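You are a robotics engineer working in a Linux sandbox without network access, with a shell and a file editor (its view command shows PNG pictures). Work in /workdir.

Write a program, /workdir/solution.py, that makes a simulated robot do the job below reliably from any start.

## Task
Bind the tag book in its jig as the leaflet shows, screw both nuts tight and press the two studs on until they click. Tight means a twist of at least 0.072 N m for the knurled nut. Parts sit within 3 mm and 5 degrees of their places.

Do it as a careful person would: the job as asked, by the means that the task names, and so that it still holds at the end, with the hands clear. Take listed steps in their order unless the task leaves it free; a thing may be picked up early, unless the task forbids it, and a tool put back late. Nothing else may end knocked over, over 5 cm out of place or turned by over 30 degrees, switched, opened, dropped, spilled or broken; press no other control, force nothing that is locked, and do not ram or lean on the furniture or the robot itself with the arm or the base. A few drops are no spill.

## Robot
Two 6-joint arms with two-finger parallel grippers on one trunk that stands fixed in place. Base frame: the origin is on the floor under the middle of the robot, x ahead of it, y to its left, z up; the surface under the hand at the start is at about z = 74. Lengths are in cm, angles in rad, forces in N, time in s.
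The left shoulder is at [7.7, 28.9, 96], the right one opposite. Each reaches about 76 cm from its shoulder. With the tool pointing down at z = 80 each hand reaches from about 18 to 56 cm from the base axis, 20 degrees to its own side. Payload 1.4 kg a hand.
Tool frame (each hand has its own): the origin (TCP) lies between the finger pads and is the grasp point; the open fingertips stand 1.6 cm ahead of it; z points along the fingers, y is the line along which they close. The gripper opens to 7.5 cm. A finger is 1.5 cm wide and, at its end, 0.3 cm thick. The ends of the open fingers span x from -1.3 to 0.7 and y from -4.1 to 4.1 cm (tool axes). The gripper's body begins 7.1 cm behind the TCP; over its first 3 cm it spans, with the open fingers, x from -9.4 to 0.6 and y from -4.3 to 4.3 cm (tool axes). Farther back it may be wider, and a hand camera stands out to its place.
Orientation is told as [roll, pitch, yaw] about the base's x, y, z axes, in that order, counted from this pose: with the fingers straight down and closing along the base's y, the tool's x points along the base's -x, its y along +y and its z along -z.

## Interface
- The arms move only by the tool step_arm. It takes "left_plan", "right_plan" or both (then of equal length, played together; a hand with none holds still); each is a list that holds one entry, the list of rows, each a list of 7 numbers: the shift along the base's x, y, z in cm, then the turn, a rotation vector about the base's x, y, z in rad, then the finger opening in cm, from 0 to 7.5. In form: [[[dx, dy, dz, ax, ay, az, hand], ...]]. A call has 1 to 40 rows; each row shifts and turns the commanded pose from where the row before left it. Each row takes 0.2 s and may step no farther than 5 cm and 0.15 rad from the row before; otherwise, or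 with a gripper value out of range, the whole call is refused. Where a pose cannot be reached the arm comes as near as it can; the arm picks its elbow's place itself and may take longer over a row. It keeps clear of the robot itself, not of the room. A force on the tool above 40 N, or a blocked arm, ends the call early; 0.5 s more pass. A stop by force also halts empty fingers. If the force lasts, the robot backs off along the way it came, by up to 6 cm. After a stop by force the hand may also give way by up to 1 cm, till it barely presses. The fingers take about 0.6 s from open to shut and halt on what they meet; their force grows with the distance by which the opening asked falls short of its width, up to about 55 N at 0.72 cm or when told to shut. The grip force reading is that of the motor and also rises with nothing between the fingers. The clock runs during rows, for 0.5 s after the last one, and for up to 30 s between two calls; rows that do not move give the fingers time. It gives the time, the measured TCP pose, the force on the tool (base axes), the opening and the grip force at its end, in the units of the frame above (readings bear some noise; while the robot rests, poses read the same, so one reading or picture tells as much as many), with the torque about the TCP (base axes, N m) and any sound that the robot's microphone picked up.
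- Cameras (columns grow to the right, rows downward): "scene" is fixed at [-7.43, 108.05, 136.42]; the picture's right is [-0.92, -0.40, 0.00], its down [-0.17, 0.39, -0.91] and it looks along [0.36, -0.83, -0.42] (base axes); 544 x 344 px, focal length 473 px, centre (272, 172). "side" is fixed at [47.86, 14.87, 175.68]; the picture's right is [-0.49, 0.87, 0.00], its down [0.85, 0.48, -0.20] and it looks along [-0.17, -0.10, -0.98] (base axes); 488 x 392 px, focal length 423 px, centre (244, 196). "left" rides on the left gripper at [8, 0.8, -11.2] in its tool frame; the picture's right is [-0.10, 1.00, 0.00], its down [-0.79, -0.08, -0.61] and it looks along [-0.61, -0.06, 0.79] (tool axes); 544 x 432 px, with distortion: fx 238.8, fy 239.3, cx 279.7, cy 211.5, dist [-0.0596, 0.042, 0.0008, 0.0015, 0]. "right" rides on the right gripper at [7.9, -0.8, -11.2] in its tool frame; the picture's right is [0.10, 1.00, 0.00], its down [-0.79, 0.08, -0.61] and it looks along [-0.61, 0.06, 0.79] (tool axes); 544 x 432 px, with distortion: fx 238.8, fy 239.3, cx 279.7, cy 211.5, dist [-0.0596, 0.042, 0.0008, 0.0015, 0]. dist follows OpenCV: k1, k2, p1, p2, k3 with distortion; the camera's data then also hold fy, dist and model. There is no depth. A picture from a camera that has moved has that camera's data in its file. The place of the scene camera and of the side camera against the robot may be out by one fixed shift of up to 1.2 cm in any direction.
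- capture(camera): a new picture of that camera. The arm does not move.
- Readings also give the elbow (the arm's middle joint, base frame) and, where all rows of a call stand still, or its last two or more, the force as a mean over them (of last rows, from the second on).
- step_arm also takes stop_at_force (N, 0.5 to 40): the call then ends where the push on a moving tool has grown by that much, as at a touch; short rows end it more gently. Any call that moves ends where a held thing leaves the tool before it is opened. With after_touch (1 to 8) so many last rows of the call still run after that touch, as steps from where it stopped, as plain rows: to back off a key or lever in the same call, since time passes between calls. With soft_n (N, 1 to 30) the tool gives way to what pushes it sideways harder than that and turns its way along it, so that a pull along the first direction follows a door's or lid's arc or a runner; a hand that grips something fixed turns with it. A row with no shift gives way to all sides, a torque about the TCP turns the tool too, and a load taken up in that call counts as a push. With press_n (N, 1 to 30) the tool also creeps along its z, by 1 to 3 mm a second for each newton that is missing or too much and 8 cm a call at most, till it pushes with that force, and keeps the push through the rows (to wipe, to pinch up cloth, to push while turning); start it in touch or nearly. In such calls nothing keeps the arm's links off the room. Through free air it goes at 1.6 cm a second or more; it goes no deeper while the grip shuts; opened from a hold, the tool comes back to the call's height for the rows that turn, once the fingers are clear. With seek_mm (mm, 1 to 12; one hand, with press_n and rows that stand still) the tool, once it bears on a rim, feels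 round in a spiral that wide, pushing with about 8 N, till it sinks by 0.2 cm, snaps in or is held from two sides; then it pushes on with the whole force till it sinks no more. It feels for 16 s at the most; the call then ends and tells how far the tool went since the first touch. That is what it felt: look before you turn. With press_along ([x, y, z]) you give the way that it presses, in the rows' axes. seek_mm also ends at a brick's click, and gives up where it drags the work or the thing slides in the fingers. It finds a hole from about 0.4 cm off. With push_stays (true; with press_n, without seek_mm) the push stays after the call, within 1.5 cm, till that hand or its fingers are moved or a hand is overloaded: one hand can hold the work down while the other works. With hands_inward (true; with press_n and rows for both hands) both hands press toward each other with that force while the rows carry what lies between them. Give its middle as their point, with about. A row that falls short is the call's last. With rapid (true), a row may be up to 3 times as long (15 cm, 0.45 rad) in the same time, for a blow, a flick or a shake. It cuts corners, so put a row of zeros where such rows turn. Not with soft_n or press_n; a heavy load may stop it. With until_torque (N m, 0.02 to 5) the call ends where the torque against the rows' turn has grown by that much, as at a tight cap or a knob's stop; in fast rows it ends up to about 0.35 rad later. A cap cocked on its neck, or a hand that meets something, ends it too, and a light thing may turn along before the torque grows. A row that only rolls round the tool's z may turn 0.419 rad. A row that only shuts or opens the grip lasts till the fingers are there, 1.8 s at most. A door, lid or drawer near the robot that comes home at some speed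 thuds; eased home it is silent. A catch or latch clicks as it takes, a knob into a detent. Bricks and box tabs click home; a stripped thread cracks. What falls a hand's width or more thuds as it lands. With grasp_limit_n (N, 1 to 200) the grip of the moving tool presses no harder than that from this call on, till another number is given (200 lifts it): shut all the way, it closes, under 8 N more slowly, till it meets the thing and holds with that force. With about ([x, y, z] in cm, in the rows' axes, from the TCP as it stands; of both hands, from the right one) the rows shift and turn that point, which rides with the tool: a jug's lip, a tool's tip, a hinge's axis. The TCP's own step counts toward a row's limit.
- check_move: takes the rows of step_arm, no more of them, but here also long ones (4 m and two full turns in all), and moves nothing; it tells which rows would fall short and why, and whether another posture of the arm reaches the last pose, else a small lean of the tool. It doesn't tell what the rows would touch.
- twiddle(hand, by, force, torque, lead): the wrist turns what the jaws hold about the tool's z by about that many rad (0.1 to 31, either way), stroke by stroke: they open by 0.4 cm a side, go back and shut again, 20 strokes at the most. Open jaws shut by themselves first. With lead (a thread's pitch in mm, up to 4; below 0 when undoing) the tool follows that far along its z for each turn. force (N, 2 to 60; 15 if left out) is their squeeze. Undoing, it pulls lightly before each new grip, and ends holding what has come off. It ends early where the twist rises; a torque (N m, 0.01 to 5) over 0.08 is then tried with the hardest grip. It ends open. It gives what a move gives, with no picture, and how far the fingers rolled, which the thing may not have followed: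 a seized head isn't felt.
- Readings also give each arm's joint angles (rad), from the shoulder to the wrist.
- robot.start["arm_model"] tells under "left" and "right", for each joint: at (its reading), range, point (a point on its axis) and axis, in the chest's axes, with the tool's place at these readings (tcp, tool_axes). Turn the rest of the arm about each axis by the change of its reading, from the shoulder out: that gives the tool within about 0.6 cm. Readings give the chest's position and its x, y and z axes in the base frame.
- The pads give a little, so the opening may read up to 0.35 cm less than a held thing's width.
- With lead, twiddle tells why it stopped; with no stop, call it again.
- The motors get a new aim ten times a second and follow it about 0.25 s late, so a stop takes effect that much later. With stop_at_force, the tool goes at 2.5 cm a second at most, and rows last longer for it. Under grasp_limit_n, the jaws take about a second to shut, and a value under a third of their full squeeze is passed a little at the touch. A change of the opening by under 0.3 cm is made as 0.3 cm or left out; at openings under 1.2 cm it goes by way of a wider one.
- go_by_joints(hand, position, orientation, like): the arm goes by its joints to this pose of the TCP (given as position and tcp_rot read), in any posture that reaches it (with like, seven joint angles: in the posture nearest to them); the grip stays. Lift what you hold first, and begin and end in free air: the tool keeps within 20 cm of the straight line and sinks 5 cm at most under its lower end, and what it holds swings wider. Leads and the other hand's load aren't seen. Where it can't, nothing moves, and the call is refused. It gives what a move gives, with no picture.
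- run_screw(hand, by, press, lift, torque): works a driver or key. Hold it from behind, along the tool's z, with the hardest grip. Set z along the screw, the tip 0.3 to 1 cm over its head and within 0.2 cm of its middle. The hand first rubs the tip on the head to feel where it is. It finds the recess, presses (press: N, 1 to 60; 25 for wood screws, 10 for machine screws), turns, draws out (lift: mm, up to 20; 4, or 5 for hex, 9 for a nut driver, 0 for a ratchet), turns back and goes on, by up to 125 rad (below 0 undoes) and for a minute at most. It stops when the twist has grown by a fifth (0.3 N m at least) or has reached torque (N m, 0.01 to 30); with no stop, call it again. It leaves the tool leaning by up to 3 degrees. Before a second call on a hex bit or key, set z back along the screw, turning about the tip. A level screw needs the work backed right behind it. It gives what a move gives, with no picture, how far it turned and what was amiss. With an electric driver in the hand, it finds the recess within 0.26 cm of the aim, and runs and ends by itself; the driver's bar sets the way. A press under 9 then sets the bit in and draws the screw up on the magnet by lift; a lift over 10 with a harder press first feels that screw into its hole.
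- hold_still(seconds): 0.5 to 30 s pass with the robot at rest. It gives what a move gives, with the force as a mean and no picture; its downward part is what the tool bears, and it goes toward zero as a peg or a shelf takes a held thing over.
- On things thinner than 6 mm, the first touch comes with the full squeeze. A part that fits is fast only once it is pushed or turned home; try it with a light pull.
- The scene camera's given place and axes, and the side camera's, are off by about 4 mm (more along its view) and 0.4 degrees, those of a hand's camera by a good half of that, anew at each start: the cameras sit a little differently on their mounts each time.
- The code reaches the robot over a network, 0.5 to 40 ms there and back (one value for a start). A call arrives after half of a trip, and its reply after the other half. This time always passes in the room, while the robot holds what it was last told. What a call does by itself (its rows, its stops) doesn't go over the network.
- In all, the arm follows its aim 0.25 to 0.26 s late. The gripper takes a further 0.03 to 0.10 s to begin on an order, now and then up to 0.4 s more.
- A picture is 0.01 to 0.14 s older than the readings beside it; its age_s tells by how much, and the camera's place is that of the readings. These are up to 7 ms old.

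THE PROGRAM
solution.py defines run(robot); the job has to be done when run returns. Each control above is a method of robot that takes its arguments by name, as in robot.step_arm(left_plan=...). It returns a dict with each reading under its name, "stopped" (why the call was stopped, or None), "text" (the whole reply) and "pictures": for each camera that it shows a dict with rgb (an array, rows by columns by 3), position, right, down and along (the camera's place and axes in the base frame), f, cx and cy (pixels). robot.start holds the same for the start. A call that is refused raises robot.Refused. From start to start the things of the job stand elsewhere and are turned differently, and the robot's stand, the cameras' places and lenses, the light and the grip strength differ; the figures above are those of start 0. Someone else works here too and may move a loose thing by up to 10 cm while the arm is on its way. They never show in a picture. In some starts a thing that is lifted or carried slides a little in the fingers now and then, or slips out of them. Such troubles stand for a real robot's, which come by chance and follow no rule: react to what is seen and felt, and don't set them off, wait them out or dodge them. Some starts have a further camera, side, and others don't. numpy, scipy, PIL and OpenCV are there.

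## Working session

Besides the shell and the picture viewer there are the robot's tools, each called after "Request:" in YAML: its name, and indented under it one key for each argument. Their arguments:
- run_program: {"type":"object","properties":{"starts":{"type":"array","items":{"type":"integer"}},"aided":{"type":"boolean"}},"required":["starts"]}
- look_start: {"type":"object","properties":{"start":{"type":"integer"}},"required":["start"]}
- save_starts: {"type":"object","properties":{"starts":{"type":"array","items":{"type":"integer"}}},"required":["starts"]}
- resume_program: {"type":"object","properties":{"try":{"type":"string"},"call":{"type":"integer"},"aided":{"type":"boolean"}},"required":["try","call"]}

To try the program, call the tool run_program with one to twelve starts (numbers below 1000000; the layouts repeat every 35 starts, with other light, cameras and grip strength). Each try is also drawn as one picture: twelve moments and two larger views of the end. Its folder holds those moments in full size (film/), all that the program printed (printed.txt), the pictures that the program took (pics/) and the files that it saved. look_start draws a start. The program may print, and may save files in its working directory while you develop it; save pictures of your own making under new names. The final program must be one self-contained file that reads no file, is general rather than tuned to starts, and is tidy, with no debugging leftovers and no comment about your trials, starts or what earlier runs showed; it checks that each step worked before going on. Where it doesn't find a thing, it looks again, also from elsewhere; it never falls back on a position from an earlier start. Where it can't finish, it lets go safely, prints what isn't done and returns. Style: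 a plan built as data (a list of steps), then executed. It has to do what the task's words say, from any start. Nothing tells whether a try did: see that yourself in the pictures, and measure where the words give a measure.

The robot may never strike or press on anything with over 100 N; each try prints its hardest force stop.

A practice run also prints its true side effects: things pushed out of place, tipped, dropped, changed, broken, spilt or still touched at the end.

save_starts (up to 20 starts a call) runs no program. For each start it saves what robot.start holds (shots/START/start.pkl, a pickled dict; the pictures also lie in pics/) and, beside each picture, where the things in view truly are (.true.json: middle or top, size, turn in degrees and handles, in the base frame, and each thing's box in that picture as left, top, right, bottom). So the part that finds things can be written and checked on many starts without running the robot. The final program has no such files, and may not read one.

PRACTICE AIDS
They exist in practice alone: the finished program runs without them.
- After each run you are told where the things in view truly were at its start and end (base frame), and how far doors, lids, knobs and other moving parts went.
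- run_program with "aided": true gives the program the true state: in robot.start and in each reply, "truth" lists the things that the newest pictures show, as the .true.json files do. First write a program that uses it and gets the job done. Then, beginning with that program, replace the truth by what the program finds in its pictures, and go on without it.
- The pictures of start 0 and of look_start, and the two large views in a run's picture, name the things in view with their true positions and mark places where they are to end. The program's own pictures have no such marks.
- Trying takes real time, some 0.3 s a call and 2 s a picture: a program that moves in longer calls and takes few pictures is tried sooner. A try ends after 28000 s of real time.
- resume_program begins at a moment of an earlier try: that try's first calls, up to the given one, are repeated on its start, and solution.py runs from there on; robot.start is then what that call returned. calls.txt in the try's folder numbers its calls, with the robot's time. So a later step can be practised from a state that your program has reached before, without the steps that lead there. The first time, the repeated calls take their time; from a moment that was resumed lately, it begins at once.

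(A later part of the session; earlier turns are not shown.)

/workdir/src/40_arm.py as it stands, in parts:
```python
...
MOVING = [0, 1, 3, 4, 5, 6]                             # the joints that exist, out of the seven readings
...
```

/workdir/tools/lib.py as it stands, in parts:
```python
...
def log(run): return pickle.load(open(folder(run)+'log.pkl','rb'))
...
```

Request:
run_program:
  starts: [204,182,189,190,195,201,205,208,209,179]
  aided: true

```text
start 204: the program ran to its end; ended at 730 s after 353 calls; force stops 0; side effects: none; picture: runs/037_start204/film.png
truly, at the start (base frame, cm): spacer bar middle [55.9, 27.9, 75.0], turned -87.0 degrees; pink page middle [57.3, 16.8, 76.0], turned -83.0 degrees; spacer bar middle [46.3, -39.3, 75.0], turned -98.0 degrees; cream page middle [47.7, -28.2, 76.0], turned -97.0 degrees; spacer bar middle [46.8, 26.8, 75.0], turned -81.0 degrees; gold page middle [48.2, 15.7, 76.0], turned -83.0 degrees; spacer bar middle [55.5, -40.4, 75.0], turned -92.0 degrees; teal front cover middle [56.9, -29.3, 75.9], turned -97.0 degrees; knurled nut middle [63.6, 14.5, 75.3], turned -83.0 degrees; knurled nut middle [63.2, -27.1, 75.3], turned -97.0 degrees; red rose stud middle [63.5, 21.1, 75.6], turned -83.0 degrees; blue jewel stud middle [62.9, -33.6, 75.3], turned -97.0 degrees; cover tray middle [53.4, -32.9, 74.7], turned -97.0 degrees; page tray middle [53.8, 20.4, 74.7], turned -83.0 degrees; back cover middle [57.0, -4.0, 78.2], turned -90.0 degrees; binding jig middle [57.0, -4.0, 74.8], turned -90.0 degrees
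truly, at the end (base frame, cm): spacer bar middle [55.9, 27.9, 75.0], turned -87.0 degrees; pink page middle [57.1, -4.0, 76.9], turned -89.0 degrees; spacer bar middle [46.3, -39.3, 75.0], turned -98.0 degrees; cream page middle [47.7, -28.2, 76.0], turned -97.0 degrees; spacer bar middle [47.5, 26.9, 75.0], turned -80.0 degrees; gold page middle [48.7, 15.7, 76.0], turned -86.0 degrees; spacer bar middle [44.3, -5.4, 74.4], turned -103.0 degrees; teal front cover middle [56.9, -29.3, 75.9], turned -97.0 degrees; knurled nut middle [63.6, 14.5, 75.3], turned -83.0 degrees; knurled nut middle [63.2, -27.1, 75.3], turned -97.0 degrees; red rose stud middle [63.5, 21.1, 75.6], turned -83.0 degrees; blue jewel stud middle [62.9, -33.6, 75.3], turned -97.0 degrees; cover tray middle [53.4, -32.9, 74.7], turned -97.0 degrees; page tray middle [53.8, 20.4, 74.7], turned -83.0 degrees; back cover middle [57.1, -4.1, 78.2], turned -89.0 degrees; binding jig middle [57.1, -4.1, 74.8], turned -89.0 degrees
While trying to thread the first spacer bar: the book is not where it was
While trying to thread the first spacer bar: the jig is not where it was
While trying to thread the first spacer bar: the book is not where it was
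While trying to thread the first spacer bar: the jig is not where it was
While trying to thread the first spacer bar: the spacer bar does not sit where it should
While trying to thread the first spacer bar: the spacer bar could not be picked up
While trying to thread the first spacer bar: the spacer bar does not sit where it should
While trying to thread the pink page: the pink page could not be picked up
While trying to thread the second spacer bar: the book is not where it was
While trying to thread the second spacer bar: the jig is not where it was
While trying to thread the second spacer bar: the book is not where it was
While trying to thread the second spacer bar: the jig is not where it was
While trying to thread the second spacer bar: the book is not where it was
While trying to thread the second spacer bar: the book is not where it was
While trying to thread the second spacer bar: the jig is not where it was
While trying to thread the second spacer bar: the book is not where it was
FAILED thread the second spacer bar
done 353
1052 s

start 182: the program ran to its end; ended at 1425 s after 810 calls; force stops 0; side effects: none; picture: runs/037_start182/film.png
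truly, at the start (base frame, cm): spacer bar middle [52.2, 28.9, 75.0], turned -92.0 degrees; pink page middle [52.7, 17.7, 76.0], turned -88.0 degrees; spacer bar middle [40.5, -37.1, 75.0], turned -95.0 degrees; cream page middle [41.3, -26.0, 76.0], turned -94.0 degrees; spacer bar middle [43.0, 28.5, 75.0], turned -86.0 degrees; gold page middle [43.5, 17.3, 76.0], turned -88.0 degrees; spacer bar middle [49.7, -37.8, 75.0], turned -89.0 degrees; teal front cover middle [50.5, -26.6, 75.9], turned -94.0 degrees; knurled nut middle [58.8, 15.0, 75.3], turned -88.0 degrees; knurled nut middle [56.7, -24.0, 75.3], turned -94.0 degrees; red rose stud middle [59.2, 21.5, 75.6], turned -88.0 degrees; blue jewel stud middle [56.7, -30.6, 75.3], turned -94.0 degrees; page tray middle [49.5, 21.6, 74.7], turned -88.0 degrees; cover tray middle [47.2, -30.4, 74.7], turned -94.0 degrees; pink t-shirt middle [66.5, 50.7, 76.2], its own corners (two of the hem, then the upper outer ends) [[68.8, 45.6, 74.3], [65.9, 51.1, 74.2], [72.7, 53.9, 74.1], [55.0, 46.3, 74.1]], the middle of its top edge [63.0, 55.2, 74.2], 22% lying open
truly, at the end (base frame, cm): spacer bar middle [52.0, 1.3, 77.3], turned 91.0 degrees; pink page middle [52.0, -4.0, 77.1], turned -90.0 degrees; spacer bar middle [52.1, 1.3, 79.5], turned 90.0 degrees; cream page middle [52.0, -4.0, 78.2], turned -90.0 degrees; spacer bar middle [52.1, 1.3, 78.4], turned -90.0 degrees; gold page middle [52.0, -4.0, 79.3], turned -90.0 degrees; spacer bar middle [52.1, 1.2, 76.2], turned -89.0 degrees; teal front cover middle [52.1, -4.0, 80.3], turned -90.0 degrees; knurled nut middle [50.1, 1.3, 80.9], turned -140.0 degrees; knurled nut middle [53.9, 1.3, 80.9], turned -63.0 degrees; red rose stud middle [52.1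, -3.6, 81.2], turned -132.0 degrees; blue jewel stud middle [52.1, -8.0, 80.9], turned -67.0 degrees; cover tray middle [47.2, -30.4, 74.7], turned -94.0 degrees; page tray middle [49.5, 21.6, 74.7], turned -88.0 degrees; back cover middle [52.0, -4.0, 78.2], turned -90.0 degrees; binding jig middle [52.0, -4.0, 74.8], turned -90.0 degrees
done 810
2999 s

start 189: the program ran to its end; ended at 1426 s after 777 calls; force stops 0; side effects: none; picture: runs/037_start189/film.png
truly, at the start (base frame, cm): spacer bar middle [51.7, 33.3, 75.0], turned -89.0 degrees; pink page middle [52.6, 22.2, 76.0], turned -85.0 degrees; spacer bar middle [41.0, -32.9, 75.0], turned -98.0 degrees; cream page middle [42.2, -21.8, 76.0], turned -97.0 degrees; spacer bar middle [42.5, 32.6, 75.0], turned -83.0 degrees; gold page middle [43.5, 21.4, 76.0], turned -85.0 degrees; spacer bar middle [50.1, -34.0, 75.0], turned -92.0 degrees; teal front cover middle [51.4, -22.9, 75.9], turned -97.0 degrees; knurled nut middle [58.9, 19.7, 75.3], turned -85.0 degrees; knurled nut middle [57.7, -20.6, 75.3], turned -97.0 degrees; red rose stud middle [59.0, 26.3, 75.6], turned -85.0 degrees; blue jewel stud middle [57.4, -27.1, 75.3], turned -97.0 degrees; cover tray middle [47.9, -26.5, 74.7], turned -97.0 degrees; back cover middle [52.0, 1.0, 78.2], turned -90.0 degrees; binding jig middle [52.0, 1.0, 74.8], turned -90.0 degrees; page tray middle [49.3, 25.9, 74.7], turned -85.0 degrees
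truly, at the end (base frame, cm): spacer bar middle [52.1, 6.3, 77.3], turned -90.0 degrees; pink page middle [52.0, 1.0, 77.1], turned -90.0 degrees; spacer bar middle [52.0, 6.3, 78.4], turned 90.0 degrees; cream page middle [52.0, 1.0, 78.2], turned -90.0 degrees; spacer bar middle [52.1, 6.3, 79.5], turned -90.0 degrees; gold page middle [52.1, 1.0, 79.3], turned -90.0 degrees; spacer bar middle [52.1, 6.3, 76.2], turned 90.0 degrees; teal front cover middle [52.2, 1.0, 80.3], turned -89.0 degrees; knurled nut middle [50.1, 6.3, 80.9], turned -80.0 degrees; knurled nut middle [53.9, 6.3, 80.9], turned -38.0 degrees; red rose stud middle [52.1, 1.4, 81.2], turned -112.0 degrees; blue jewel stud middle [52.2, -3.0, 80.9], turned -69.0 degrees; cover tray middle [48.0, -26.5, 74.7], turned -97.0 degrees; page tray middle [49.3, 25.9, 74.7], turned -85.0 degrees; back cover middle [52.0, 1.0, 78.2], turned -90.0 degrees; binding jig middle [52.0, 1.0, 74.8], turned -90.0 degrees
done 777
2914 s

start 190: the program ran to its end; ended at 2296 s after 1090 calls; force stops 0; side effects: none; picture: runs/037_start190/film.png
truly, at the start (base frame, cm): spacer bar middle [49.4, 40.5, 75.0], turned -83.0 degrees; pink page middle [51.6, 29.5, 76.0], turned -79.0 degrees; spacer bar middle [41.8, -30.5, 75.0], turned -89.0 degrees; cream page middle [41.4, -19.3, 76.0], turned -88.0 degrees; spacer bar middle [40.4, 38.7, 75.0], turned -77.0 degrees; gold page middle [42.6, 27.7, 76.0], turned -79.0 degrees; spacer bar middle [51.0, -30.2, 75.0], turned -83.0 degrees; teal front cover middle [50.6, -19.0, 75.9], turned -88.0 degrees; knurled nut middle [58.1, 27.8, 75.3], turned -79.0 degrees; knurled nut middle [56.6, -15.8, 75.3], turned -88.0 degrees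; red rose stud middle [57.5, 34.3, 75.6], turned -79.0 degrees; blue jewel stud middle [57.2, -22.3, 75.3], turned -88.0 degrees; back cover middle [52.0, 6.0, 78.2], turned -90.0 degrees; binding jig middle [52.0, 6.0, 74.8], turned -90.0 degrees; page tray middle [47.9, 32.9, 74.7], turned -79.0 degrees; cover tray middle [47.8, -23.1, 74.7], turned -88.0 degrees
truly, at the end (base frame, cm): spacer bar middle [49.4, 40.5, 75.0], turned -83.0 degrees; pink page middle [52.0, 6.0, 77.1], turned -90.0 degrees; spacer bar middle [51.9, 11.3, 77.3], turned -90.0 degrees; cream page middle [39.4, 4.6, 74.5], turned -90.0 degrees; spacer bar middle [40.4, 38.7, 75.0], turned -77.0 degrees; gold page middle [42.6, 27.7, 76.0], turned -79.0 degrees; spacer bar middle [52.0, 11.3, 76.2], turned -90.0 degrees; teal front cover middle [50.6, -19.0, 75.9], turned -88.0 degrees; knurled nut middle [58.1, 27.8, 75.3], turned -79.0 degrees; knurled nut middle [56.6, -15.8, 75.3], turned -88.0 degrees; red rose stud middle [57.5, 34.3, 75.6], turned -79.0 degrees; blue jewel stud middle [57.2, -22.3, 75.3], turned -88.0 degrees; cover tray middle [47.8, -23.1, 74.7], turned -88.0 degrees; page tray middle [47.9, 32.9, 74.7], turned -79.0 degrees
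While trying to find the jig and the parts: the left camera does not find the jig
While trying to thread the cream page: the cream page could not be picked up
While trying to thread the cream page: the cream page could not be picked up
While trying to thread the cream page: the cream page could not be picked up
While trying to thread the cream page: the cream page could not be picked up
While trying to thread the cream page: the cream page could not be picked up
While trying to thread the cream page: the cream page could not be picked up
While trying to thread the cream page: the cream page could not be picked up
While trying to thread the cream page: the cream page could not be picked up
FAILED thread the cream page
done 1090
2903 s

start 195: the program ran to its end; ended at 1766 s after 1110 calls; force stops 3, the hardest at 40 N; side effects: none; picture: runs/037_start195/film.png
truly, at the start (base frame, cm): spacer bar middle [56.0, 31.7, 75.0], turned -94.0 degrees; pink page middle [56.0, 20.5, 76.0], turned -90.0 degrees; spacer bar middle [46.8, -39.7, 75.0], turned -91.0 degrees; cream page middle [46.8, -28.5, 76.0], turned -90.0 degrees; spacer bar middle [46.8, 31.7, 75.0], turned -88.0 degrees; gold page middle [46.8, 20.5, 76.0], turned -90.0 degrees; spacer bar middle [56.0, -39.7, 75.0], turned -85.0 degrees; teal front cover middle [56.0, -28.5, 75.9], turned -90.0 degrees; knurled nut middle [62.0, 17.5, 75.3], turned -90.0 degrees; knurled nut middle [62.0, -25.5, 75.3], turned -90.0 degrees; red rose stud middle [62.7, 24.0, 75.6], turned -90.0 degrees; blue jewel stud middle [62.5, -32.0, 75.3], turned -90.0 degrees; page tray middle [53.0, 24.5, 74.7], turned -90.0 degrees; cover tray middle [53.0, -32.5, 74.7], turned -90.0 degrees
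truly, at the end (base frame, cm): spacer bar middle [57.1, 33.1, 75.0], turned -97.0 degrees; pink page middle [43.6, -9.2, 75.1], turned -103.0 degrees; spacer bar middle [41.7, -6.1, 74.4], turned -92.0 degrees; cream page middle [46.8, -28.5, 76.0], turned -90.0 degrees; spacer bar middle [49.4, 33.4, 75.0], turned -93.0 degrees; gold page middle [47.5, 23.9, 76.0], turned -85.0 degrees; spacer bar middle [56.7, 2.4, 76.5], turned 104.0 degrees; teal front cover middle [56.0, -28.5, 75.9], turned -90.0 degrees; knurled nut middle [62.4, 18.7, 75.3], turned -93.0 degrees; knurled nut middle [62.0, -25.5, 75.3], turned -90.0 degrees; red rose stud middle [63.4, 25.2, 75.6], turned -93.0 degrees; blue jewel stud middle [62.5, -32.0, 75.3], turned -90.0 degrees; cover tray middle [53.0, -32.5, 74.7], turned -90.0 degrees; page tray middle [53.7, 26.1, 74.7], turned -93.0 degrees; binding jig middle [57.4, -4.4, 74.8], turned -92.0 degrees
While trying to thread the first spacer bar: the spacer bar is not between the fingers
While trying to thread the first spacer bar: the left arm stopped: stopped in row 14 (left hand): the force on the tool passed its limit at 40 N (the readings are from after the stop); the commanded pose is now the measured one
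While trying to thread the first spacer bar: the spacer bar is not between the fingers
While trying to thread the pink page: the pink page is not between the fingers
While trying to thread the pink page: the pink page is not between the fingers
While trying to thread the pink page: the left arm stopped: stopped in row 6 (left hand): the force on the tool passed its limit at 40 N (the readings are from after the stop); the commanded pose is now the measured one
While trying to thread the pink page: the left arm stopped: stopped in row 6 (left hand): the arm was blocked (hand on something outside); the commanded pose is now the measured one
While trying to thread the pink page: the pink page is not between the fingers
While trying to thread the pink page: the pink page could not be picked up
While trying to thread the pink page: the left arm stopped: stopped in row 2 (left hand): the force on the tool passed its limit at 40 N (the readings are from after the stop); the commanded pose is now the measured one
While trying to thread the pink page: the pink page is not between the fingers
FAILED thread the pink page
done 1110
2285 s

start 201: the program ran to its end; ended at 1395 s after 761 calls; force stops 0; side effects: none; picture: runs/037_start201/film.png
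truly, at the start (base frame, cm): spacer bar middle [47.9, 40.2, 75.0], turned -93.0 degrees; pink page middle [48.1, 29.0, 76.0], turned -89.0 degrees; spacer bar middle [36.7, -30.4, 75.0], turned -90.0 degrees; cream page middle [36.4, -19.2, 76.0], turned -89.0 degrees; spacer bar middle [38.7, 40.0, 75.0], turned -87.0 degrees; gold page middle [38.9, 28.8, 76.0], turned -89.0 degrees; spacer bar middle [45.9, -30.1, 75.0], turned -84.0 degrees; teal front cover middle [45.6, -18.9, 75.9], turned -89.0 degrees; knurled nut middle [54.2, 26.1, 75.3], turned -89.0 degrees; knurled nut middle [51.6, -15.8, 75.3], turned -89.0 degrees; red rose stud middle [54.7, 32.6, 75.6], turned -89.0 degrees; blue jewel stud middle [52.2, -22.3, 75.3], turned -89.0 degrees; page tray middle [45.1, 32.9, 74.7], turned -89.0 degrees; cover tray middle [42.7, -23.0, 74.7], turned -89.0 degrees; pink t-shirt middle [61.5, 60.7, 76.2], its own corners (two of the hem, then the upper outer ends) [[63.8, 55.6, 74.3], [60.9, 61.1, 74.2], [67.7, 63.9, 74.1], [50.0, 56.3, 74.1]], the middle of its top edge [58.0, 65.2, 74.2], 22% lying open
truly, at the end (base frame, cm): spacer bar middle [47.1, 11.3, 78.4], turned -90.0 degrees; pink page middle [47.1, 6.0, 77.1], turned -90.0 degrees; spacer bar middle [47.1, 11.3, 77.3], turned -90.0 degrees; cream page middle [47.1, 5.9, 78.2], turned -90.0 degrees; spacer bar middle [47.1, 11.3, 79.5], turned -90.0 degrees; gold page middle [47.2, 6.0, 79.3], turned -89.0 degrees; spacer bar middle [47.0, 11.3, 76.2], turned -90.0 degrees; teal front cover middle [47.0, 6.0, 80.3], turned -91.0 degrees; knurled nut middle [48.9, 11.2, 80.9], turned -100.0 degrees; knurled nut middle [45.1, 11.3, 80.9], turned -32.0 degrees; red rose stud middle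 [47.0, 6.3, 81.2], turned -124.0 degrees; blue jewel stud middle [47.0, 2.0, 80.9], turned -40.0 degrees; cover tray middle [42.7, -23.0, 74.7], turned -89.0 degrees; page tray middle [45.1, 32.9, 74.7], turned -89.0 degrees; pink t-shirt middle [61.5, 60.7, 76.2], its own corners (two of the hem, then the upper outer ends) [[63.8, 55.6, 74.3], [60.9, 61.1, 74.2], [67.7, 63.9, 74.1], [50.0, 56.3, 74.1]], the middle of its top edge [58.0, 65.2, 74.2], 22% lying open; back cover middle [47.0, 6.0, 78.2], turned -90.0 degrees
done 761
2767 s

start 205: the program ran to its end; ended at 1369 s after 735 calls; force stops 0; side effects: none; picture: runs/037_start205/film.png
truly, at the start (base frame, cm): spacer bar middle [46.8, 32.4, 75.0], turned -93.0 degrees; pink page middle [46.9, 21.2, 76.0], turned -89.0 degrees; spacer bar middle [35.8, -33.0, 75.0], turned -105.0 degrees; cream page middle [38.5, -22.1, 76.0], turned -104.0 degrees; spacer bar middle [37.6, 32.3, 75.0], turned -87.0 degrees; gold page middle [37.7, 21.1, 76.0], turned -89.0 degrees; spacer bar middle [44.7, -35.2, 75.0], turned -99.0 degrees; teal front cover middle [47.5, -24.4, 75.9], turned -104.0 degrees; knurled nut middle [52.9, 18.3, 75.3], turned -89.0 degrees; knurled nut middle [54.0, -22.9, 75.3], turned -104.0 degrees; red rose stud middle [53.5, 24.8, 75.6], turned -89.0 degrees; blue jewel stud middle [52.9, -29.3, 75.3], turned -104.0 degrees; cover tray middle [43.6, -27.5, 74.7], turned -104.0 degrees; page tray middle [43.8, 25.2, 74.7], turned -89.0 degrees; back cover middle [47.0, 1.0, 78.2], turned -90.0 degrees; binding jig middle [47.0, 1.0, 74.8], turned -90.0 degrees
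truly, at the end (base frame, cm): spacer bar middle [47.1, 6.3, 77.3], turned 91.0 degrees; pink page middle [47.1, 1.0, 77.1], turned -89.0 degrees; spacer bar middle [47.1, 6.3, 78.4], turned 91.0 degrees; cream page middle [47.2, 1.0, 78.2], turned -89.0 degrees; spacer bar middle [47.1, 6.3, 79.5], turned -90.0 degrees; gold page middle [47.2, 1.0, 79.3], turned -89.0 degrees; spacer bar middle [47.1, 6.3, 76.2], turned 91.0 degrees; teal front cover middle [47.2, 1.0, 80.3], turned -89.0 degrees; knurled nut middle [45.1, 6.3, 80.9], turned -72.0 degrees; knurled nut middle [48.9, 6.3, 80.9], turned -55.0 degrees; red rose stud middle [47.1, 1.4, 81.2], turned -118.0 degrees; blue jewel stud middle [47.2, -3.0, 80.9], turned -71.0 degrees; cover tray middle [43.6, -27.5, 74.7], turned -104.0 degrees; page tray middle [43.8, 25.2, 74.7], turned -89.0 degrees; pink t-shirt middle [61.5, 55.7, 76.2], its own corners (two of the hem, then the upper outer ends) [[63.8, 50.6, 74.3], [60.9, 56.1, 74.2], [67.7, 58.9, 74.1], [50.0, 51.3, 74.1]], the middle of its top edge [58.0, 60.2, 74.2], 22% lying open; back cover middle [47.0, 1.0, 78.2], turned -90.0 degrees
done 735
2576 s

start 208: the program ran to its end; ended at 1520 s after 848 calls; force stops 0; side effects: none; picture: runs/037_start208/film.png
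truly, at the start (base frame, cm): spacer bar middle [52.1, 32.2, 75.0], turned -87.0 degrees; pink page middle [53.4, 21.1, 76.0], turned -83.0 degrees; spacer bar middle [40.3, -34.6, 75.0], turned -100.0 degrees; cream page middle [42.1, -23.5, 76.0], turned -99.0 degrees; spacer bar middle [43.0, 31.2, 75.0], turned -81.0 degrees; gold page middle [44.3, 20.0, 76.0], turned -83.0 degrees; spacer bar middle [49.4, -36.1, 75.0], turned -94.0 degrees; teal front cover middle [51.2, -25.1, 75.9], turned -99.0 degrees; knurled nut middle [59.7, 18.8, 75.3], turned -83.0 degrees; knurled nut middle [57.6, -23.1, 75.3], turned -99.0 degrees; red rose stud middle [59.6, 25.3, 75.6], turned -83.0 degrees; blue jewel stud middle [57.0, -29.6, 75.3], turned -99.0 degrees; cover tray middle [47.6, -28.5, 74.7], turned -99.0 degrees; page tray middle [50.0, 24.7, 74.7], turned -83.0 degrees; back cover middle [52.0, -4.0, 78.2], turned -90.0 degrees; binding jig middle [52.0, -4.0, 74.8], turned -90.0 degrees
truly, at the end (base frame, cm): spacer bar middle [52.0, 1.4, 79.5], turned -90.0 degrees; pink page middle [52.0, -3.9, 77.1], turned -90.0 degrees; spacer bar middle [52.0, 1.4, 78.4], turned 90.0 degrees; cream page middle [52.1, -3.9, 78.2], turned -89.0 degrees; spacer bar middle [52.0, 1.4, 76.2], turned -90.0 degrees; gold page middle [52.1, -3.9, 79.3], turned -90.0 degrees; spacer bar middle [52.0, 1.4, 77.3], turned 90.0 degrees; teal front cover middle [52.0, -3.9, 80.3], turned -90.0 degrees; knurled nut middle [50.1, 1.4, 80.9], turned -130.0 degrees; knurled nut middle [53.9, 1.4, 80.9], turned -73.0 degrees; red rose stud middle [52.0, -3.5, 81.2], turned -133.0 degrees; blue jewel stud middle [52.0, -7.9, 80.9], turned -75.0 degrees; cover tray middle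 [47.6, -28.5, 74.7], turned -99.0 degrees; page tray middle [50.0, 24.7, 74.7], turned -83.0 degrees; back cover middle [52.0, -3.9, 78.2], turned -90.0 degrees; binding jig middle [52.0, -4.0, 74.8], turned -90.0 degrees
done 848
3080 s

start 209: the program ran to its end; ended at 1866 s after 1001 calls; force stops 0; side effects: none; picture: runs/037_start209/film.png
truly, at the start (base frame, cm): spacer bar middle [46.7, 37.6, 75.0], turned -98.0 degrees; pink page middle [45.8, 26.5, 76.0], turned -94.0 degrees; spacer bar middle [36.2, -24.1, 75.0], turned -92.0 degrees; cream page middle [36.5, -12.9, 76.0], turned -91.0 degrees; spacer bar middle [37.5, 38.3, 75.0], turned -92.0 degrees; gold page middle [36.6, 27.2, 76.0], turned -94.0 degrees; spacer bar middle [45.4, -24.3, 75.0], turned -86.0 degrees; teal front cover middle [45.7, -13.1, 75.9], turned -91.0 degrees; knurled nut middle [51.5, 23.0, 75.3], turned -94.0 degrees; knurled nut middle [51.8, -10.3, 75.3], turned -91.0 degrees; red rose stud middle [52.7, 29.4, 75.6], turned -94.0 degrees; blue jewel stud middle [52.1, -16.8, 75.3], turned -91.0 degrees; back cover middle [47.0, 6.0, 78.2], turned -90.0 degrees; binding jig middle [47.0, 6.0, 74.8], turned -90.0 degrees; page tray middle [43.1, 30.7, 74.7], turned -94.0 degrees; cover tray middle [42.6, -17.1, 74.7], turned -91.0 degrees
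truly, at the end (base frame, cm): spacer bar middle [47.1, 11.2, 77.3], turned 91.0 degrees; pink page middle [47.1, 5.9, 77.1], turned -89.0 degrees; spacer bar middle [47.1, 11.3, 79.5], turned -89.0 degrees; cream page middle [47.2, 5.9, 78.2], turned -89.0 degrees; spacer bar middle [47.1, 11.2, 78.4], turned 91.0 degrees; gold page middle [47.2, 6.0, 79.3], turned -89.0 degrees; spacer bar middle [47.1, 11.2, 76.2], turned -89.0 degrees; teal front cover middle [47.1, 6.0, 80.3], turned -90.0 degrees; knurled nut middle [45.2, 11.2, 80.9], turned -97.0 degrees; knurled nut middle [49.0, 11.2, 80.9], turned -33.0 degrees; red rose stud middle [47.1, 6.3, 81.2], turned -127.0 degrees; blue jewel stud middle [47.2, 2.0, 80.9], turned -47.0 degrees; page tray middle [43.1, 30.7, 74.7], turned -94.0 degrees; cover tray middle [42.6, -17.1, 74.7], turned -91.0 degrees; pink t-shirt middle [61.5, 60.7, 76.2], its own corners (two of the hem, then the upper outer ends) [[63.8, 55.6, 74.3], [60.9, 61.1, 74.2], [67.7, 63.9, 74.1], [50.0, 56.3, 74.1]], the middle of its top edge [58.0, 65.2, 74.2], 22% lying open; back cover middle [47.1, 5.9, 78.2], turned -90.0 degrees
While trying to thread the front cover: the front cover sticks on the posts
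done 1001
4394 s

start 179: the program ran to its end; ended at 1491 s after 828 calls; force stops 0; side effects: none; picture: runs/037_start179/film.png
truly, at the start (base frame, cm): spacer bar middle [55.7, 36.1, 75.0], turned -93.0 degrees; pink page middle [56.0, 24.9, 76.0], turned -89.0 degrees; spacer bar middle [46.5, -31.6, 75.0], turned -95.0 degrees; cream page middle [47.2, -20.4, 76.0], turned -94.0 degrees; spacer bar middle [46.5, 35.9, 75.0], turned -87.0 degrees; gold page middle [46.8, 24.7, 76.0], turned -89.0 degrees; spacer bar middle [55.7, -32.2, 75.0], turned -89.0 degrees; teal front cover middle [56.4, -21.0, 75.9], turned -94.0 degrees; knurled nut middle [62.0, 22.0, 75.3], turned -89.0 degrees; knurled nut middle [62.6, -18.4, 75.3], turned -94.0 degrees; red rose stud middle [62.5, 28.6, 75.6], turned -89.0 degrees; blue jewel stud middle [62.6, -24.9, 75.3], turned -94.0 degrees; cover tray middle [53.1, -24.8, 74.7], turned -94.0 degrees; page tray middle [52.9, 28.8, 74.7], turned -89.0 degrees; back cover middle [57.0, 1.0, 78.2], turned -90.0 degrees; binding jig middle [57.0, 1.0, 74.8], turned -90.0 degrees
truly, at the end (base frame, cm): spacer bar middle [57.0, 6.4, 78.4], turned 90.0 degrees; pink page middle [57.0, 1.1, 77.1], turned -90.0 degrees; spacer bar middle [57.0, 6.3, 76.2], turned 90.0 degrees; cream page middle [57.0, 1.1, 78.2], turned -90.0 degrees; spacer bar middle [57.0, 6.3, 79.5], turned -90.0 degrees; gold page middle [57.1, 1.1, 79.3], turned -90.0 degrees; spacer bar middle [57.0, 6.4, 77.3], turned -90.0 degrees; teal front cover middle [57.0, 1.1, 80.3], turned -89.0 degrees; knurled nut middle [58.9, 6.3, 80.9], turned -106.0 degrees; knurled nut middle [55.1, 6.3, 80.9], turned -70.0 degrees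; red rose stud middle [57.0, 1.4, 81.2], turned -116.0 degrees; blue jewel stud middle [57.1, -2.9, 80.9], turned -70.0 degrees; cover tray middle [53.1, -24.8, 74.7], turned -94.0 degrees; page tray middle [52.9, 28.8, 74.7], turned -89.0 degrees
done 828
3113 s
```

```bash
cd /workdir/tools; python3 sm.py 037; python3 ev.py 037:190 0 75 | grep -v survey | cut -c1-150 | head -70
```

```text
179 |0@0 |1@28 1 s9 z0.5/0.86 |2@85 1 s3 z1.8/0.93 |3@139 0 s1 z0.9/0.96 |4@198 0 s0 z2.0/0.98 |5@253 0 s0 z0.5/0.91 |6@285 0 s3 z1.3/0.90 |7@313 0 s7 z1.5/0.91 |8@349 0 s10 z1.9/0.91 |9@404 ^0.5 in-3.9 N6.08/0.26-0.13 z0.2/0.97 |10@577 in-4.1 N6.16/0.24-0.12 z0.6/0.92 |11@748 in-4.4 P18snap z0.3/0.90 |12@784 in-4.8 P18snap z0.7/0.95 |13@822 |14@828 | pics 122 wall 3113 cpu 61 capwall 136 t0 8671
182 |0@0 |1@26 0 s0 z0.8/0.94 |2@76 0 s0 z1.7/0.93 |3@109 0 s0 z0.4/0.97 |4@143 0 s0 z1.7/0.90 |5@190 0 s0 z0.5/0.94 |6@215 0 s0 z1.4/0.90 |7@242 1 s0 z0.6/0.91 |8@290 0 s6 z2.2/0.93 |9@349 in-3.9 N6.16/0.28-0.15 z0.3/0.95 |10@521 in-4.1 N6.19/0.35-0.12 z0.6/0.95 |11@668 ^0.1 in-4.5 P15snap z0.9/0.62 |12@749 ^0.7 in-4.6 P18snap z1.3/0.90 |13@804 |14@810 | pics 122 wall 2999 cpu 53 capwall 135 t0 8671
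189 |0@0 |1@26 0 s0 z0.5/0.81 |2@83 0 s0 z2.0/0.94 |3@118 0 s5 z-0.6/0.84 |4@156 0 s0 z2.1/0.96 |5@204 1 s5 z-0.2/0.84 |6@263 0 s7 z2.1/0.87 |7@296 0 s0 z0.4/0.74 |8@329 0 s3 z1.3/0.88 |9@383 ^2.0 in-4.3 N6.06/0.28-0.14 z-0.0/0.94 |10@573 in-3.7 N6.08/0.27-0.12 z0.2/0.85 |11@685 in-3.9 P18snap z1.3/0.82 |12@726 in-4.6 P18snap z1.7/0.95 |13@771 |14@777 | pics 117 wall 2914 cpu 55 capwall 136 t0 8739
190 |0@0 T26 |1@46 0 s0 z1.1/0.98 |2@134 0 s0 z1.6/0.96 |3@161 0 s3 z0.9/0.96 |4@213 T320 none T432 none T540 none T638 none T754 none T878 none T970 none T1084 |5@1090 | pics 405 wall 2903 cpu 477 capwall 456 t0 8706
195 |0@0 |1@26 T73 z20.1/0.29 T89 z5.1/0.50 T140 z5.9/0.53 0 s!12 !3 !2 !0 !0 0 s!0 !0 !0 !0 0 z3.7/0.98 |2@386 T399 none T490 none T515 none T599 none T662 none T981 T1009 none T1102 |3@1110 | pics 209 wall 2285 cpu 176 capwall 222 t0 8706
201 |0@0 |1@26 0 s0 z0.4/0.87 |2@80 0 s0 z1.7/0.93 |3@109 0 s3 z0.3/0.90 |4@162 !3 1 s0 z1.5/0.96 |5@236 0 s1 z0.2/0.79 |6@270 0 s0 z1.3/0.91 |7@298 0 s1 z0.6/0.91 |8@332 0 s7 z1.0/0.94 |9@392 in-3.5 N6.14/0.20-0.13 z0.0/0.97 |10@503 in-4.3 N6.11/0.22-0.10 z0.5/0.97 |11@640 in-4.3 P18snap z1.1/0.85 |12@685 in-4.4 P18snap z1.2/0.91 |13@755 |14@761 | pics 120 wall 2767 cpu 54 capwall 139 t0 8670
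204 |0@0 |1@26 T61 T77 z4.6/0.54 T96 T112 z-0.1/0.57 z7.0/0.38 T119 z2.3/0.49 T128 z1.2/0.57 z2.1/0.37 T135 z2.7/0.55 z0.0/0.55 |2@141 T155 none 1 s0 z-5.2/0.91 |3@203 T217 T231 none T251 T265 none T285 none T309 T323 none T341 |4@353 | pics 84 wall 1052 cpu 175 capwall 105 t0 8705
205 |0@0 |1@28 1 s3 z0.6/0.94 |2@89 0 s0 z2.5/0.93 |3@117 0 s0 z0.0/0.94 |4@148 2 s0 z2.5/0.90 |5@207 0 s1 z0.2/0.81 |6@254 0 s0 z2.5/0.81 |7@282 0 s2 z0.3/0.88 |8@312 0 s3 z1.4/0.91 |9@370 ^1.3 in-4.1 N6.05/0.25-0.11 z-0.2/0.95 |10@531 ^0.7 in-3.7 N6.05/0.26-0.10 z0.3/0.85 |11@651 in-5.1 P18snap z0.9/0.80 |12@687 in-4.2 P18snap z1.3/0.90 |13@729 |14@735 | pics 120 wall 2576 cpu 55 capwall 139 t0 8706
208 |0@0 |1@26 0 s0 z0.4/0.81 |2@62 !3 0 s0 z2.0/0.90 |3@98 0 s0 z0.6/0.87 |4@149 0 s0 z2.7/0.87 |5@212 0 s0 z-0.1/0.84 |6@268 0 s0 z1.8/0.88 |7@293 1 s3 z0.2/0.67 |8@330 0 s2 z1.6/0.91 |9@384 in-3.3 N6.16/0.34-0.17 z-0.3/0.98 |10@569 in-3.9 N6.17/0.28-0.14 z0.3/0.90 |11@700 ^0.6 in-4.0 P21snap z0.4/0.53 |12@776 ^0.5 ^0.4 ^0.1 in-4.5 P18snap z0.8/0.93 |13@842 |14@848 | pics 132 wall 3080 cpu 59 capwall 143 t0 8669
209 |0@0 |1@28 0 s0 z1.3/0.95 |2@83 0 s0 z1.4/0.93 |3@112 1 s0 z0.4/0.93 |4@141 0 s0 z1.4/0.99 |5@195 0 s2 z1.1/0.91 |6@227 0 s0 z1.2/0.93 |7@254 1 s0 z1.0/0.89 |8@307 0 s!12 0 s!12 0 s!12 0 s!12 0 s!12 T478 none 0 s!12 0 s!12 0 s!12 0 s!12 0 s7 z1.5/0.97 |9@621 in-3.3 N6.11/0.25-0.11 z-0.5/0.97 |10@766 ^1.3 in-4.6 N6.11/0.28-0.09 z0.2/0.95 |11@894 in-3.7 P18snap z-0.1/0.75 |12@930 in-4.2 P18snap z2.3/0.86 |13@995 |14@1001 | pics 144 wall 4394 cpu 55 capwall 164 t0 8738
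== 0 find the jig and the parts
  4 spot_jig JIG 0.91/511  [49.79, 9.18, 73.68] [0, 0, 0, -1, 1, -1]
  4 adjust right 0.59 [ -1. -18. -19. -59. -19.  17.] [51.76, 11.19, 75.4]
  6 calibrate JIG 0.97/554  [52.29, 11.17, 75.43] [5, -1, 0, -1, -2, -1]
  6 adjust right 0.73 [  -1.    2.   11. -103.  -10.   50.] [52.3, 10.68, 75.4]
  8 calibrate JIG 0.98/505  [52.5, 10.79, 75.42] [2, 1, 0, 10, -15, 7]
  8 adjust right 0.90 [  -0.   11.   17. -112.   -9.   59.] [52.42, 10.65, 75.4]
  10 calibrate JIG 0.92/520  [52.51, 10.73, 75.48] [1, 1, 1, 11, -15, -1]
  10 adjust right 1.00 [   1.   16.   11. -107.   -7.   67.] [52.49, 10.7, 75.4]
  26 TROUBLE the left camera does not find the jig
  36 spot_jig JIG 0.91/449  [51.14, 13.84, 74.27] [0, 0, 0, 0, 0, 0]
  36 adjust left 0.46 [  1. -17. -17. -43.  23.   5.] [52.86, 12.69, 75.4]
  38 calibrate JIG 0.96/546  [53.02, 12.25, 75.53] [2, -4, 1, 5, -2, 1]
  38 adjust left 0.61 [  3.  -1.  -6. -70.  20.  -1.] [52.72, 12.18, 75.4]
  40 calibrate JIG 0.94/423  [52.7, 12.15, 75.39] [0, 0, 0, 5, 1, 0]
  40 adjust left 0.63 [  4.   1.  -6. -73.  19.   1.] [52.6, 12.02, 75.4]
  42 calibrate JIG 0.91/478  [52.57, 12.04, 75.35] [0, 0, 0, 3, -1, -2]
  42 adjust left 0.63 [  4.  -0.  -5. -73.  18.  -1.] [52.52, 11.9, 75.4]
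== 46 thread the first spacer bar
  49 fit_loose spacer bar 0.57/57 0.00 [45.89, 10.65, 76.75] [2, 9, 20, 14, 2, -5]
```

```bash
cd /workdir/tools; python3 ev.py 037:195 0 140 | grep -v survey | grep -v 'inspect SPACER' | cut -c1-150 | head -70; cat n19.py; cat ev.py
```

```text
== 0 find the jig and the parts
  2 spot_jig JIG 0.93/543  [55.4, 0.86, 74.07] [0, 0, 0, 0, 0, 0]
  2 adjust right 0.50 [  3.  -8.  -9. -21.  71.  -9.] [57.45, -0.1, 75.4]
  4 calibrate JIG 0.96/546  [57.64, 0.56, 75.41] [2, 7, 0, -1, 0, 1]
  4 adjust right 0.51 [  4.   2.  -3. -42.  63. -37.] [57.3, 0.75, 75.4]
  6 calibrate JIG 0.98/437  [57.27, 0.78, 75.38] [0, 0, 0, 7, -5, 8]
  6 adjust right 0.60 [  5.   3.  -3. -39.  64. -40.] [57.19, 0.79, 75.4]
  8 calibrate JIG 0.90/512  [57.16, 0.84, 75.44] [0, 0, 0, 5, -3, 3]
  8 adjust right 0.61 [  5.   5.  -6. -38.  64. -40.] [57.15, 0.81, 75.4]
  16 spot_jig JIG 0.93/512  [56.14, 0.65, 74.88] [0, 0, 0, 0, 0, 0]
  16 adjust left 0.21 [  0.  -7.  -8. -21.   3.   4.] [56.96, 0.17, 75.4]
  18 calibrate JIG 0.91/509  [57.34, 0.86, 75.48] [3, 7, 1, 4, -1, 1]
  18 adjust left 0.35 [  0.   5.  -4. -26.  16.  66.] [57.2, 1.44, 75.4]
  20 calibrate JIG 0.96/526  [57.21, 1.4, 75.4] [0, 0, 0, 0, 2, -1]
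  20 adjust left 0.33 [  1.   6.  -5. -25.  16.  65.] [57.28, 1.36, 75.4]
  22 calibrate JIG 0.86/470  [57.28, 1.34, 75.37] [0, 0, 0, -2, -7, -5]
  22 adjust left 0.44 [  1.   8.  -5. -25.  16.  66.] [57.3, 1.28, 75.4]
== 26 thread the first spacer bar
  31 fit_loose spacer bar 1.00/100 1.00 [55.62, -40.68, 74.61] [3, 0, 1, 21, 6, 13]
  37 take_hold SPACER 0.99/99  [55.6, -40.66, 74.63] [0, 0, 0, 6, 0, -6]
  40 check_load SPACER 0.87/74  [55.67, -40.67, 83.49] [0, 0, 0, -4, -1, 2]
  51 fit_loose spacer bar 0.85/66 1.00 [44.08, -5.5, 73.95] [-2, -4, 0, 2, -1, 1]
  62 take_hold SPACER 0.83/45  [44.03, -5.39, 73.88] [-1, 1, -1, 0, 0, -4]
  73 take_hold SPACER 0.41/41  [43.82, -5.82, 74.46] [-2, -4, 6, 0, -2, -56]
  73 TROUBLE the spacer bar is not between the fingers
  80 inspect JIG 0.52/205  [56.59, 1.16, 75.77] [-7, -1, 4, 1, -19, -27]
  80 inspect JIG 0.95/349  [56.42, 1.2, 74.35] [-9, -1, -11, 11, 35, -28]
  80 CONFIRM spacer bar [  0.3   2.2  20.1 -61.9  -1.8 -15. ] [0.95, 0.29]
  84 fit_loose spacer bar 0.93/42 1.00 [56.16, 32.15, 74.39] [3, 1, 0, -2, -5, 2]
  89 STOP stopped in row 14 (left hand): the force on the tool passed its limit at 40 N (the readings are from after the stop); the commanded pose is 
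  89 TROUBLE the left arm stopped: stopped in row 14 (left hand): the force on the tool passed its limit at 40 N (the readings are fr
  97 inspect JIG 0.34/135  [56.54, 1.1, 73.47] [2, -1, -9, -6, 11, -6]
  97 inspect JIG 0.97/377  [57.69, 0.83, 75.32] [12, -3, 10, -6, -44, -6]
  97 CONFIRM spacer bar [ -0.1   1.9   5.1 -51.5  -1.   -3. ] [0.97, 0.5]
  100 fit_loose spacer bar 0.97/76 1.00 [46.75, 32.09, 74.24] [-3, -2, -1, 4, 2, -3]
  109 take_hold SPACER 1.00/52  [47.03, 32.11, 74.15] [3, 0, -1, 0, 1, -9]
  120 take_hold SPACER 1.00/59  [47.45, 32.01, 74.14] [4, -1, 0, 0, 0, -15]
  131 take_hold SPACER 1.00/56  [47.93, 31.97, 74.15] [5, 0, 0, 0, 0, -14]
  140 take_hold SPACER 1.00/78  [48.29, 31.86, 74.18] [4, -1, 0, 0, 0, -8]
  140 TROUBLE the spacer bar is not between the fingers
from lib import *
np.set_printoptions(precision=1)
# n19.py run from to name: calls with tool pose and truth of a named part
L=log(sys.argv[1]); a,b=int(sys.argv[2]),int(sys.argv[3]); nm=sys.argv[4]; by={e['n']:e['by'] for e in L if e['kind']=='look'}
for e in L:
    if a<=e['n']<=b:
        if e['kind']=='call':
            r=e['r']; s='left' if 'left_plan' in e['kw'] or e['kw'].get('camera')=='left' else 'right'
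            if e['name']=='capture':
                print(e['n'],'look',by.get(e['n']),[(t['centre'],t['yaw'],t.get('tilt')) for t in r.get('truth',[]) if nm in t['name']][:2],[(f['shape'],round(f['backed'],2)) for f in L if f['kind']=='fit' and f['n']==e['n']][:4])
            elif len(sys.argv)<6:
                T=toolpose(r,s); print(e['n'],s[0],len(e['kw'][s+'_plan'][0]),T[:3,3],np.degrees(r[s+'_tcp_rot']).round(),'open',r[s+'_opening'],'gf',r[s+'_grasp_force'],np.array(r[s+'_ft_force']).round(),r.get('heard') or '',(r['stopped'] or '')[:30])
        elif e['kind']=='trouble': print(e['n'],'TROUBLE',e['text'][:60])
from lib import *
# ev.py run [from to] : events of a run
L=log(sys.argv[1]); a,b=(map(int,sys.argv[2:4]) if len(sys.argv)>3 else (0,1e9)); kinds=sys.argv[4].split(',') if len(sys.argv)>4 else None
np.set_printoptions(precision=1)
U=np.array([10,10,10,1e3,1e3,1e3])
for e in L:
    k=e['kind']
    if not a<=e['n']<=b or (kinds and k not in kinds): continue
    if k=='step': print('==',e['n'],e['text'])
    elif k=='fit' and ('search' not in e['by'] or (kinds and 'search' in kinds and e['backed']>.45)): print(' ',e['n'],e['by'][-1][:10],e.get('what',e['shape']),'%.2f/%d'%(e['backed'],e['count']),'%.2f'%e['alike'] if 'alike' in e else '',(e['camera']@e['pose'])[:3,3].round(2).tolist(),(twist_of(inverse(e['guess'])@e['pose'])*U).round().astype(int).tolist())
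    elif k=='peck': print(' ',e['n'],'PECK',e['what'],e['ok'],'calls',e['calls'],'rubs',e['rubs'],(e['miss']*U).round(1))
    elif k=='confirm': print(' ',e['n'],'CONFIRM',e['name'],(e['astray']*U).round(1),np.round(e['backed'],2).tolist())
    elif k=='adjust': print(' ',e['n'],'adjust',e['side'],'%.2f'%e['misfit'],(e['offsets']*1e3).round(),e['jig'][:3,3].round(2).tolist())
    elif k=='probe': print(' ',e['n'],'probe %.2f felt %.2f slack %.2f yaw %.1f'%(e['twist'],e['felt'],e['slack']/6.283,e['yaw']),(e['miss']*U).round().astype(int).tolist(),(e['lag']*1e3).round().astype(int).tolist(),[(t[1],t[2],t[3]) for t in e['truth'] or []])
    elif k=='call' and (e['r'].get('stopped') or e['r'].get('heard')): print(' ',e['n'],'STOP',e['r'].get('stopped'),e['r'].get('heard'))
    elif k=='sits': print(' ',e['n'],'SITS',(e['at']*10).round(1),e['entered'])
    elif k=='trouble': print(' ',e['n'],'TROUBLE',e['text'][:120])
    elif k=='press': print(' ',e['n'],'press',e['push'],e['heard'],(e['miss']*U).round())
    elif k in('press','error','trouble'): print(' ',e['n'],k,{a:str(b)[-200:] for a,b in e.items() if a not in('kind','n')})
```

```bash
cd /workdir/tools; python3 n19.py 037:195 41 90 spacer | cut -c1-170; cat > n31.py <<'E'
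from lib import *
np.set_printoptions(precision=3)
# joints per call
L=log(sys.argv[1]); a,b=int(sys.argv[2]),int(sys.argv[3])
for e in L:
    if a<=e['n']<=b and e['kind']=='call' and e['name']=='step_arm':
        s='left' if 'left_plan' in e['kw'] else 'right'; print(e['n'],s[0],np.array(e['r'][s+'_joint angles'])[MOVING],e['r']['clock'] if 'clock' in e['r'] else '')
E
python3 n31.py 037:195 49 73
```

```text
41 r 39 [43.7 -6.  85.2] [  5. -22.  87.] open 5.51 gf 55.6 [ 5.  2. -1.]  
42 r 11 [44.  -6.3 76.7] [  5. -21.  87.] open 5.51 gf 56.0 [-1.  0.  3.]  
43 r 7 [43.8 -5.9 75.6] [  5. -22.  87.] open 5.51 gf 55.8 [ 2. -0.  5.]  
44 r 1 [43.9 -6.  75.7] [  5. -22.  87.] open 5.51 gf 56.1 [-4. -3. -0.]  
45 r 2 [43.9 -6.  75.7] [  5. -22.  87.] open 7.11 gf 0.0 [-3. -1. -0.]  
46 r 8 [43.8 -6.  85.4] [  5. -22.  87.] open 7.11 gf 0.0 [-0. -0. -4.]  
47 r 19 [ 30.4 -31.3  95. ] [ 3.  2. -3.] open 7.11 gf 0.1 [6. 1. 1.]  
48 r 1 [ 30.4 -31.2  95. ] [ 4.  2. -3.] open 7.11 gf 0.1 [-2.  0. -1.]  
49 l 31 [43.8 -5.  85.3] [-0. 30. 82.] open 7.5 gf 0.0 [-7.  4.  0.]  
50 l 9 [43.7 -5.1 78.8] [-0. 30. 82.] open 7.5 gf 0.1 [-4.  3.  3.]  
51 look approach [([56.0, 31.7, 75.0], -94.0, 0), ([46.8, -39.7, 75.0], -91.0, 0)] [('SPACER', np.float64(0.85))]
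52 l 5 [43.6 -5.6 76.5] [-0. 30. 82.] open 7.5 gf 0.0 [-6.  4.  3.]  
53 l 6 [43.7 -5.7 76.6] [ 0. 30. 82.] open 7.5 gf 0.1 [-7.  3.  2.]  
54 l 6 [43.6 -5.5 76.5] [ 2. 30. 83.] open 7.5 gf 0.1 [-8.  4.  3.]  
55 l 6 [43.2 -5.2 76.4] [ 4. 30. 84.] open 7.5 gf 0.2 [-8.  4.  3.]  
56 l 6 [43.6 -5.  76.4] [ 5. 30. 85.] open 7.5 gf 0.0 [-3.  2.  3.]  
57 l 6 [43.8 -5.  76.6] [ 6. 31. 85.] open 7.5 gf 0.1 [-8.  3.  2.]  
58 l 6 [44.1 -5.  76.7] [ 7. 32. 86.] open 7.5 gf 0.0 [-8.  3.  3.]  
59 l 6 [44.3 -4.9 77. ] [ 8. 32. 87.] open 7.5 gf 0.0 [-9.  5.  4.]  
60 l 6 [44.4 -5.  77.2] [ 8. 33. 88.] open 7.5 gf 0.0 [-9.  3.  2.]  
61 l 14 [43.8 -2.7 76. ] [-3. 30. 62.] open 7.5 gf 0.1 [-8.  3.  6.]  
62 look take_hold [([56.0, 31.7, 75.0], -94.0, 0), ([46.8, -39.7, 75.0], -91.0, 0)] [('SPACER', np.float64(0.83))]
63 l 9 [43.6 -2.3 76.4] [-10.  23.  58.] open 7.5 gf 0.0 [-7.  8.  7.]  
64 l 8 [42.2 -3.2 76.7] [12. 30. 85.] open 7.5 gf 0.0 [-6.  3.  4.]  
65 l 6 [42.2 -4.2 77.3] [18. 34. 92.] open 7.5 gf 0.1 [-8.  4.  3.]  
66 l 6 [42.6 -4.7 77. ] [21. 35. 95.] open 7.4 gf 0.0 [-12.   6.  18.]  
67 l 6 [42.6 -4.7 77. ] [21. 35. 95.] open 7.4 gf 0.1 [-12.   7.  19.]  
68 l 6 [42.7 -4.7 77.1] [21. 35. 96.] open 7.4 gf 0.1 [-13.   8.  18.]  
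69 l 6 [42.9 -4.6 77.2] [22. 36. 96.] open 7.4 gf 0.1 [-12.   6.  18.]  
70 l 6 [43.5 -4.8 77.7] [22. 38. 97.] open 7.4 gf 0.1 [-12.   6.  17.]  
71 l 6 [44.4 -5.3 77.9] [20. 41. 96.] open 7.41 gf 0.0 [-13.   7.  15.]  
72 l 19 [42.  -1.8 76.2] [ 5. 38. 62.] open 7.5 gf 0.2 [-6.  1.  8.]  
73 look take_hold [([56.0, 31.7, 75.0], -94.0, 0), ([46.8, -39.7, 75.0], -91.0, 0)] [('SPACER', np.float64(0.41))]
73 TROUBLE the spacer bar is not between the fingers
74 l 4 [40.6 -0.  76.4] [-10.  31.  34.] open 7.46 gf 0.0 [ 9. -7.  3.]  
75 l 2 [40.5 -0.  76.4] [-10.  31.  34.] open 7.45 gf 0.1 [ 6. -5.  3.]  
76 l 8 [39.   2.6 84.9] [-5. 27. 34.] open 7.5 gf 0.1 [-1.  0. -4.]  
77 r 1 [ 30.4 -31.2  95.1] [ 4.  2. -3.] open 7.11 gf 0.1 [ 0.  0. -1.]  
78 r 2 [ 30.4 -31.2  95.1] [ 4.  2. -3.] open 7.11 gf 0.1 [-1. -0. -0.]  
79 l 14 [54.1  5.5 83.2] [-10.  20.  56.] open 7.5 gf 0.1 [ 1. -1.  1.]  
80 look inspect [([56.0, 31.7, 75.0], -94.0, 0), ([46.8, -39.7, 75.0], -91.0, 0)] [('JIG', np.float64(0.52)), ('JIG', np.float64(0.95)), ('SPACER', np.float64(0.05)), ('S
81 l 8 [49.5 10.  82.8] [-8.  5. 33.] open 7.5 gf 0.0 [-1.  0. -4.]  
82 l 34 [52.4 35.6 82.9] [  -5.   19. -121.] open 7.5 gf 0.0 [-8.  1.  1.]  
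83 l 13 [52.3 35.6 82.9] [  -5.   19. -121.] open 7.5 gf 0.1 [-8.  1.  1.]  
84 look approach [([56.0, 31.8, 75.0], -94.0, 0), ([46.8, -39.7, 75.0], -91.0, 0)] [('SPACER', np.float64(0.93))]
85 l 14 [52.3 35.6 82.9] [  -5.   19. -121.] open 7.5 gf 0.1 [-6. -0.  1.]  
86 l 10 [62.5 27.3 78. ] [  39.   -6. -101.] open 7.5 gf 0.0 [-6.  3. 14.]  
87 l 14 [ 61.   28.1 109.6] [ 57.  -6. -96.] open 7.5 gf 0.1 [ 2. -1. -2.]  
88 l 10 [49.7 32.9 94.9] [ 16.   9. -88.] open 7.5 gf 0.1 [0. 2. 2.]  
89 l 14 [60.  27.3 77.5] [  24.    1. -123.] open 7.5 gf 0.0 [0. 0. 0.]  stopped in row 14 (left hand):
89 TROUBLE the left arm stopped: stopped in row 14 (left hand): the for
90 l 1 [60.  27.4 77.5] [  25.    1. -122.] open 7.5 gf 0.1 [ 1.  0. -1.]  
49 l [0.527 0.791 1.422 0.71  1.091 2.018] 125.3
50 l [0.531 0.915 1.485 0.518 1.091 2.019] 127.7
52 l [0.539 0.974 1.471 0.471 1.091 2.021] 129.4
53 l [0.538 0.979 1.456 0.485 1.082 2.021] 131.1
54 l [0.534 0.99  1.435 0.524 1.073 2.021] 132.8
55 l [0.532 0.995 1.426 0.562 1.073 2.019] 134.5
56 l [0.524 1.007 1.401 0.583 1.066 2.019] 136.3
57 l [0.517 1.014 1.391 0.588 1.044 2.019] 138.0
58 l [0.51  1.028 1.361 0.614 1.026 2.019] 139.7
59 l [0.499 1.037 1.342 0.634 1.    2.019] 141.4
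60 l [0.497 1.042 1.332 0.642 0.986 2.019] 142.5
61 l [0.469 1.091 1.239 0.754 1.054 1.578] 145.9
63 l [0.494 0.977 1.408 0.595 1.166 1.571] 148.3
64 l [0.487 1.038 1.335 0.768 1.007 1.915] 150.4
65 l [0.485 1.059 1.321 0.766 0.904 1.995] 152.1
66 l [0.482 1.098 1.279 0.778 0.866 2.019] 153.9
67 l [0.48  1.1   1.272 0.785 0.866 2.019] 154.8
68 l [0.478 1.105 1.264 0.794 0.864 2.021] 156.2
69 l [0.475 1.108 1.257 0.801 0.85  2.021] 157.5
70 l [0.464 1.114 1.251 0.777 0.812 2.023] 159.3
71 l [0.463 1.121 1.246 0.717 0.789 2.023] 160.6
72 l [0.436 1.21  1.075 0.998 0.913 1.445] 164.9
```

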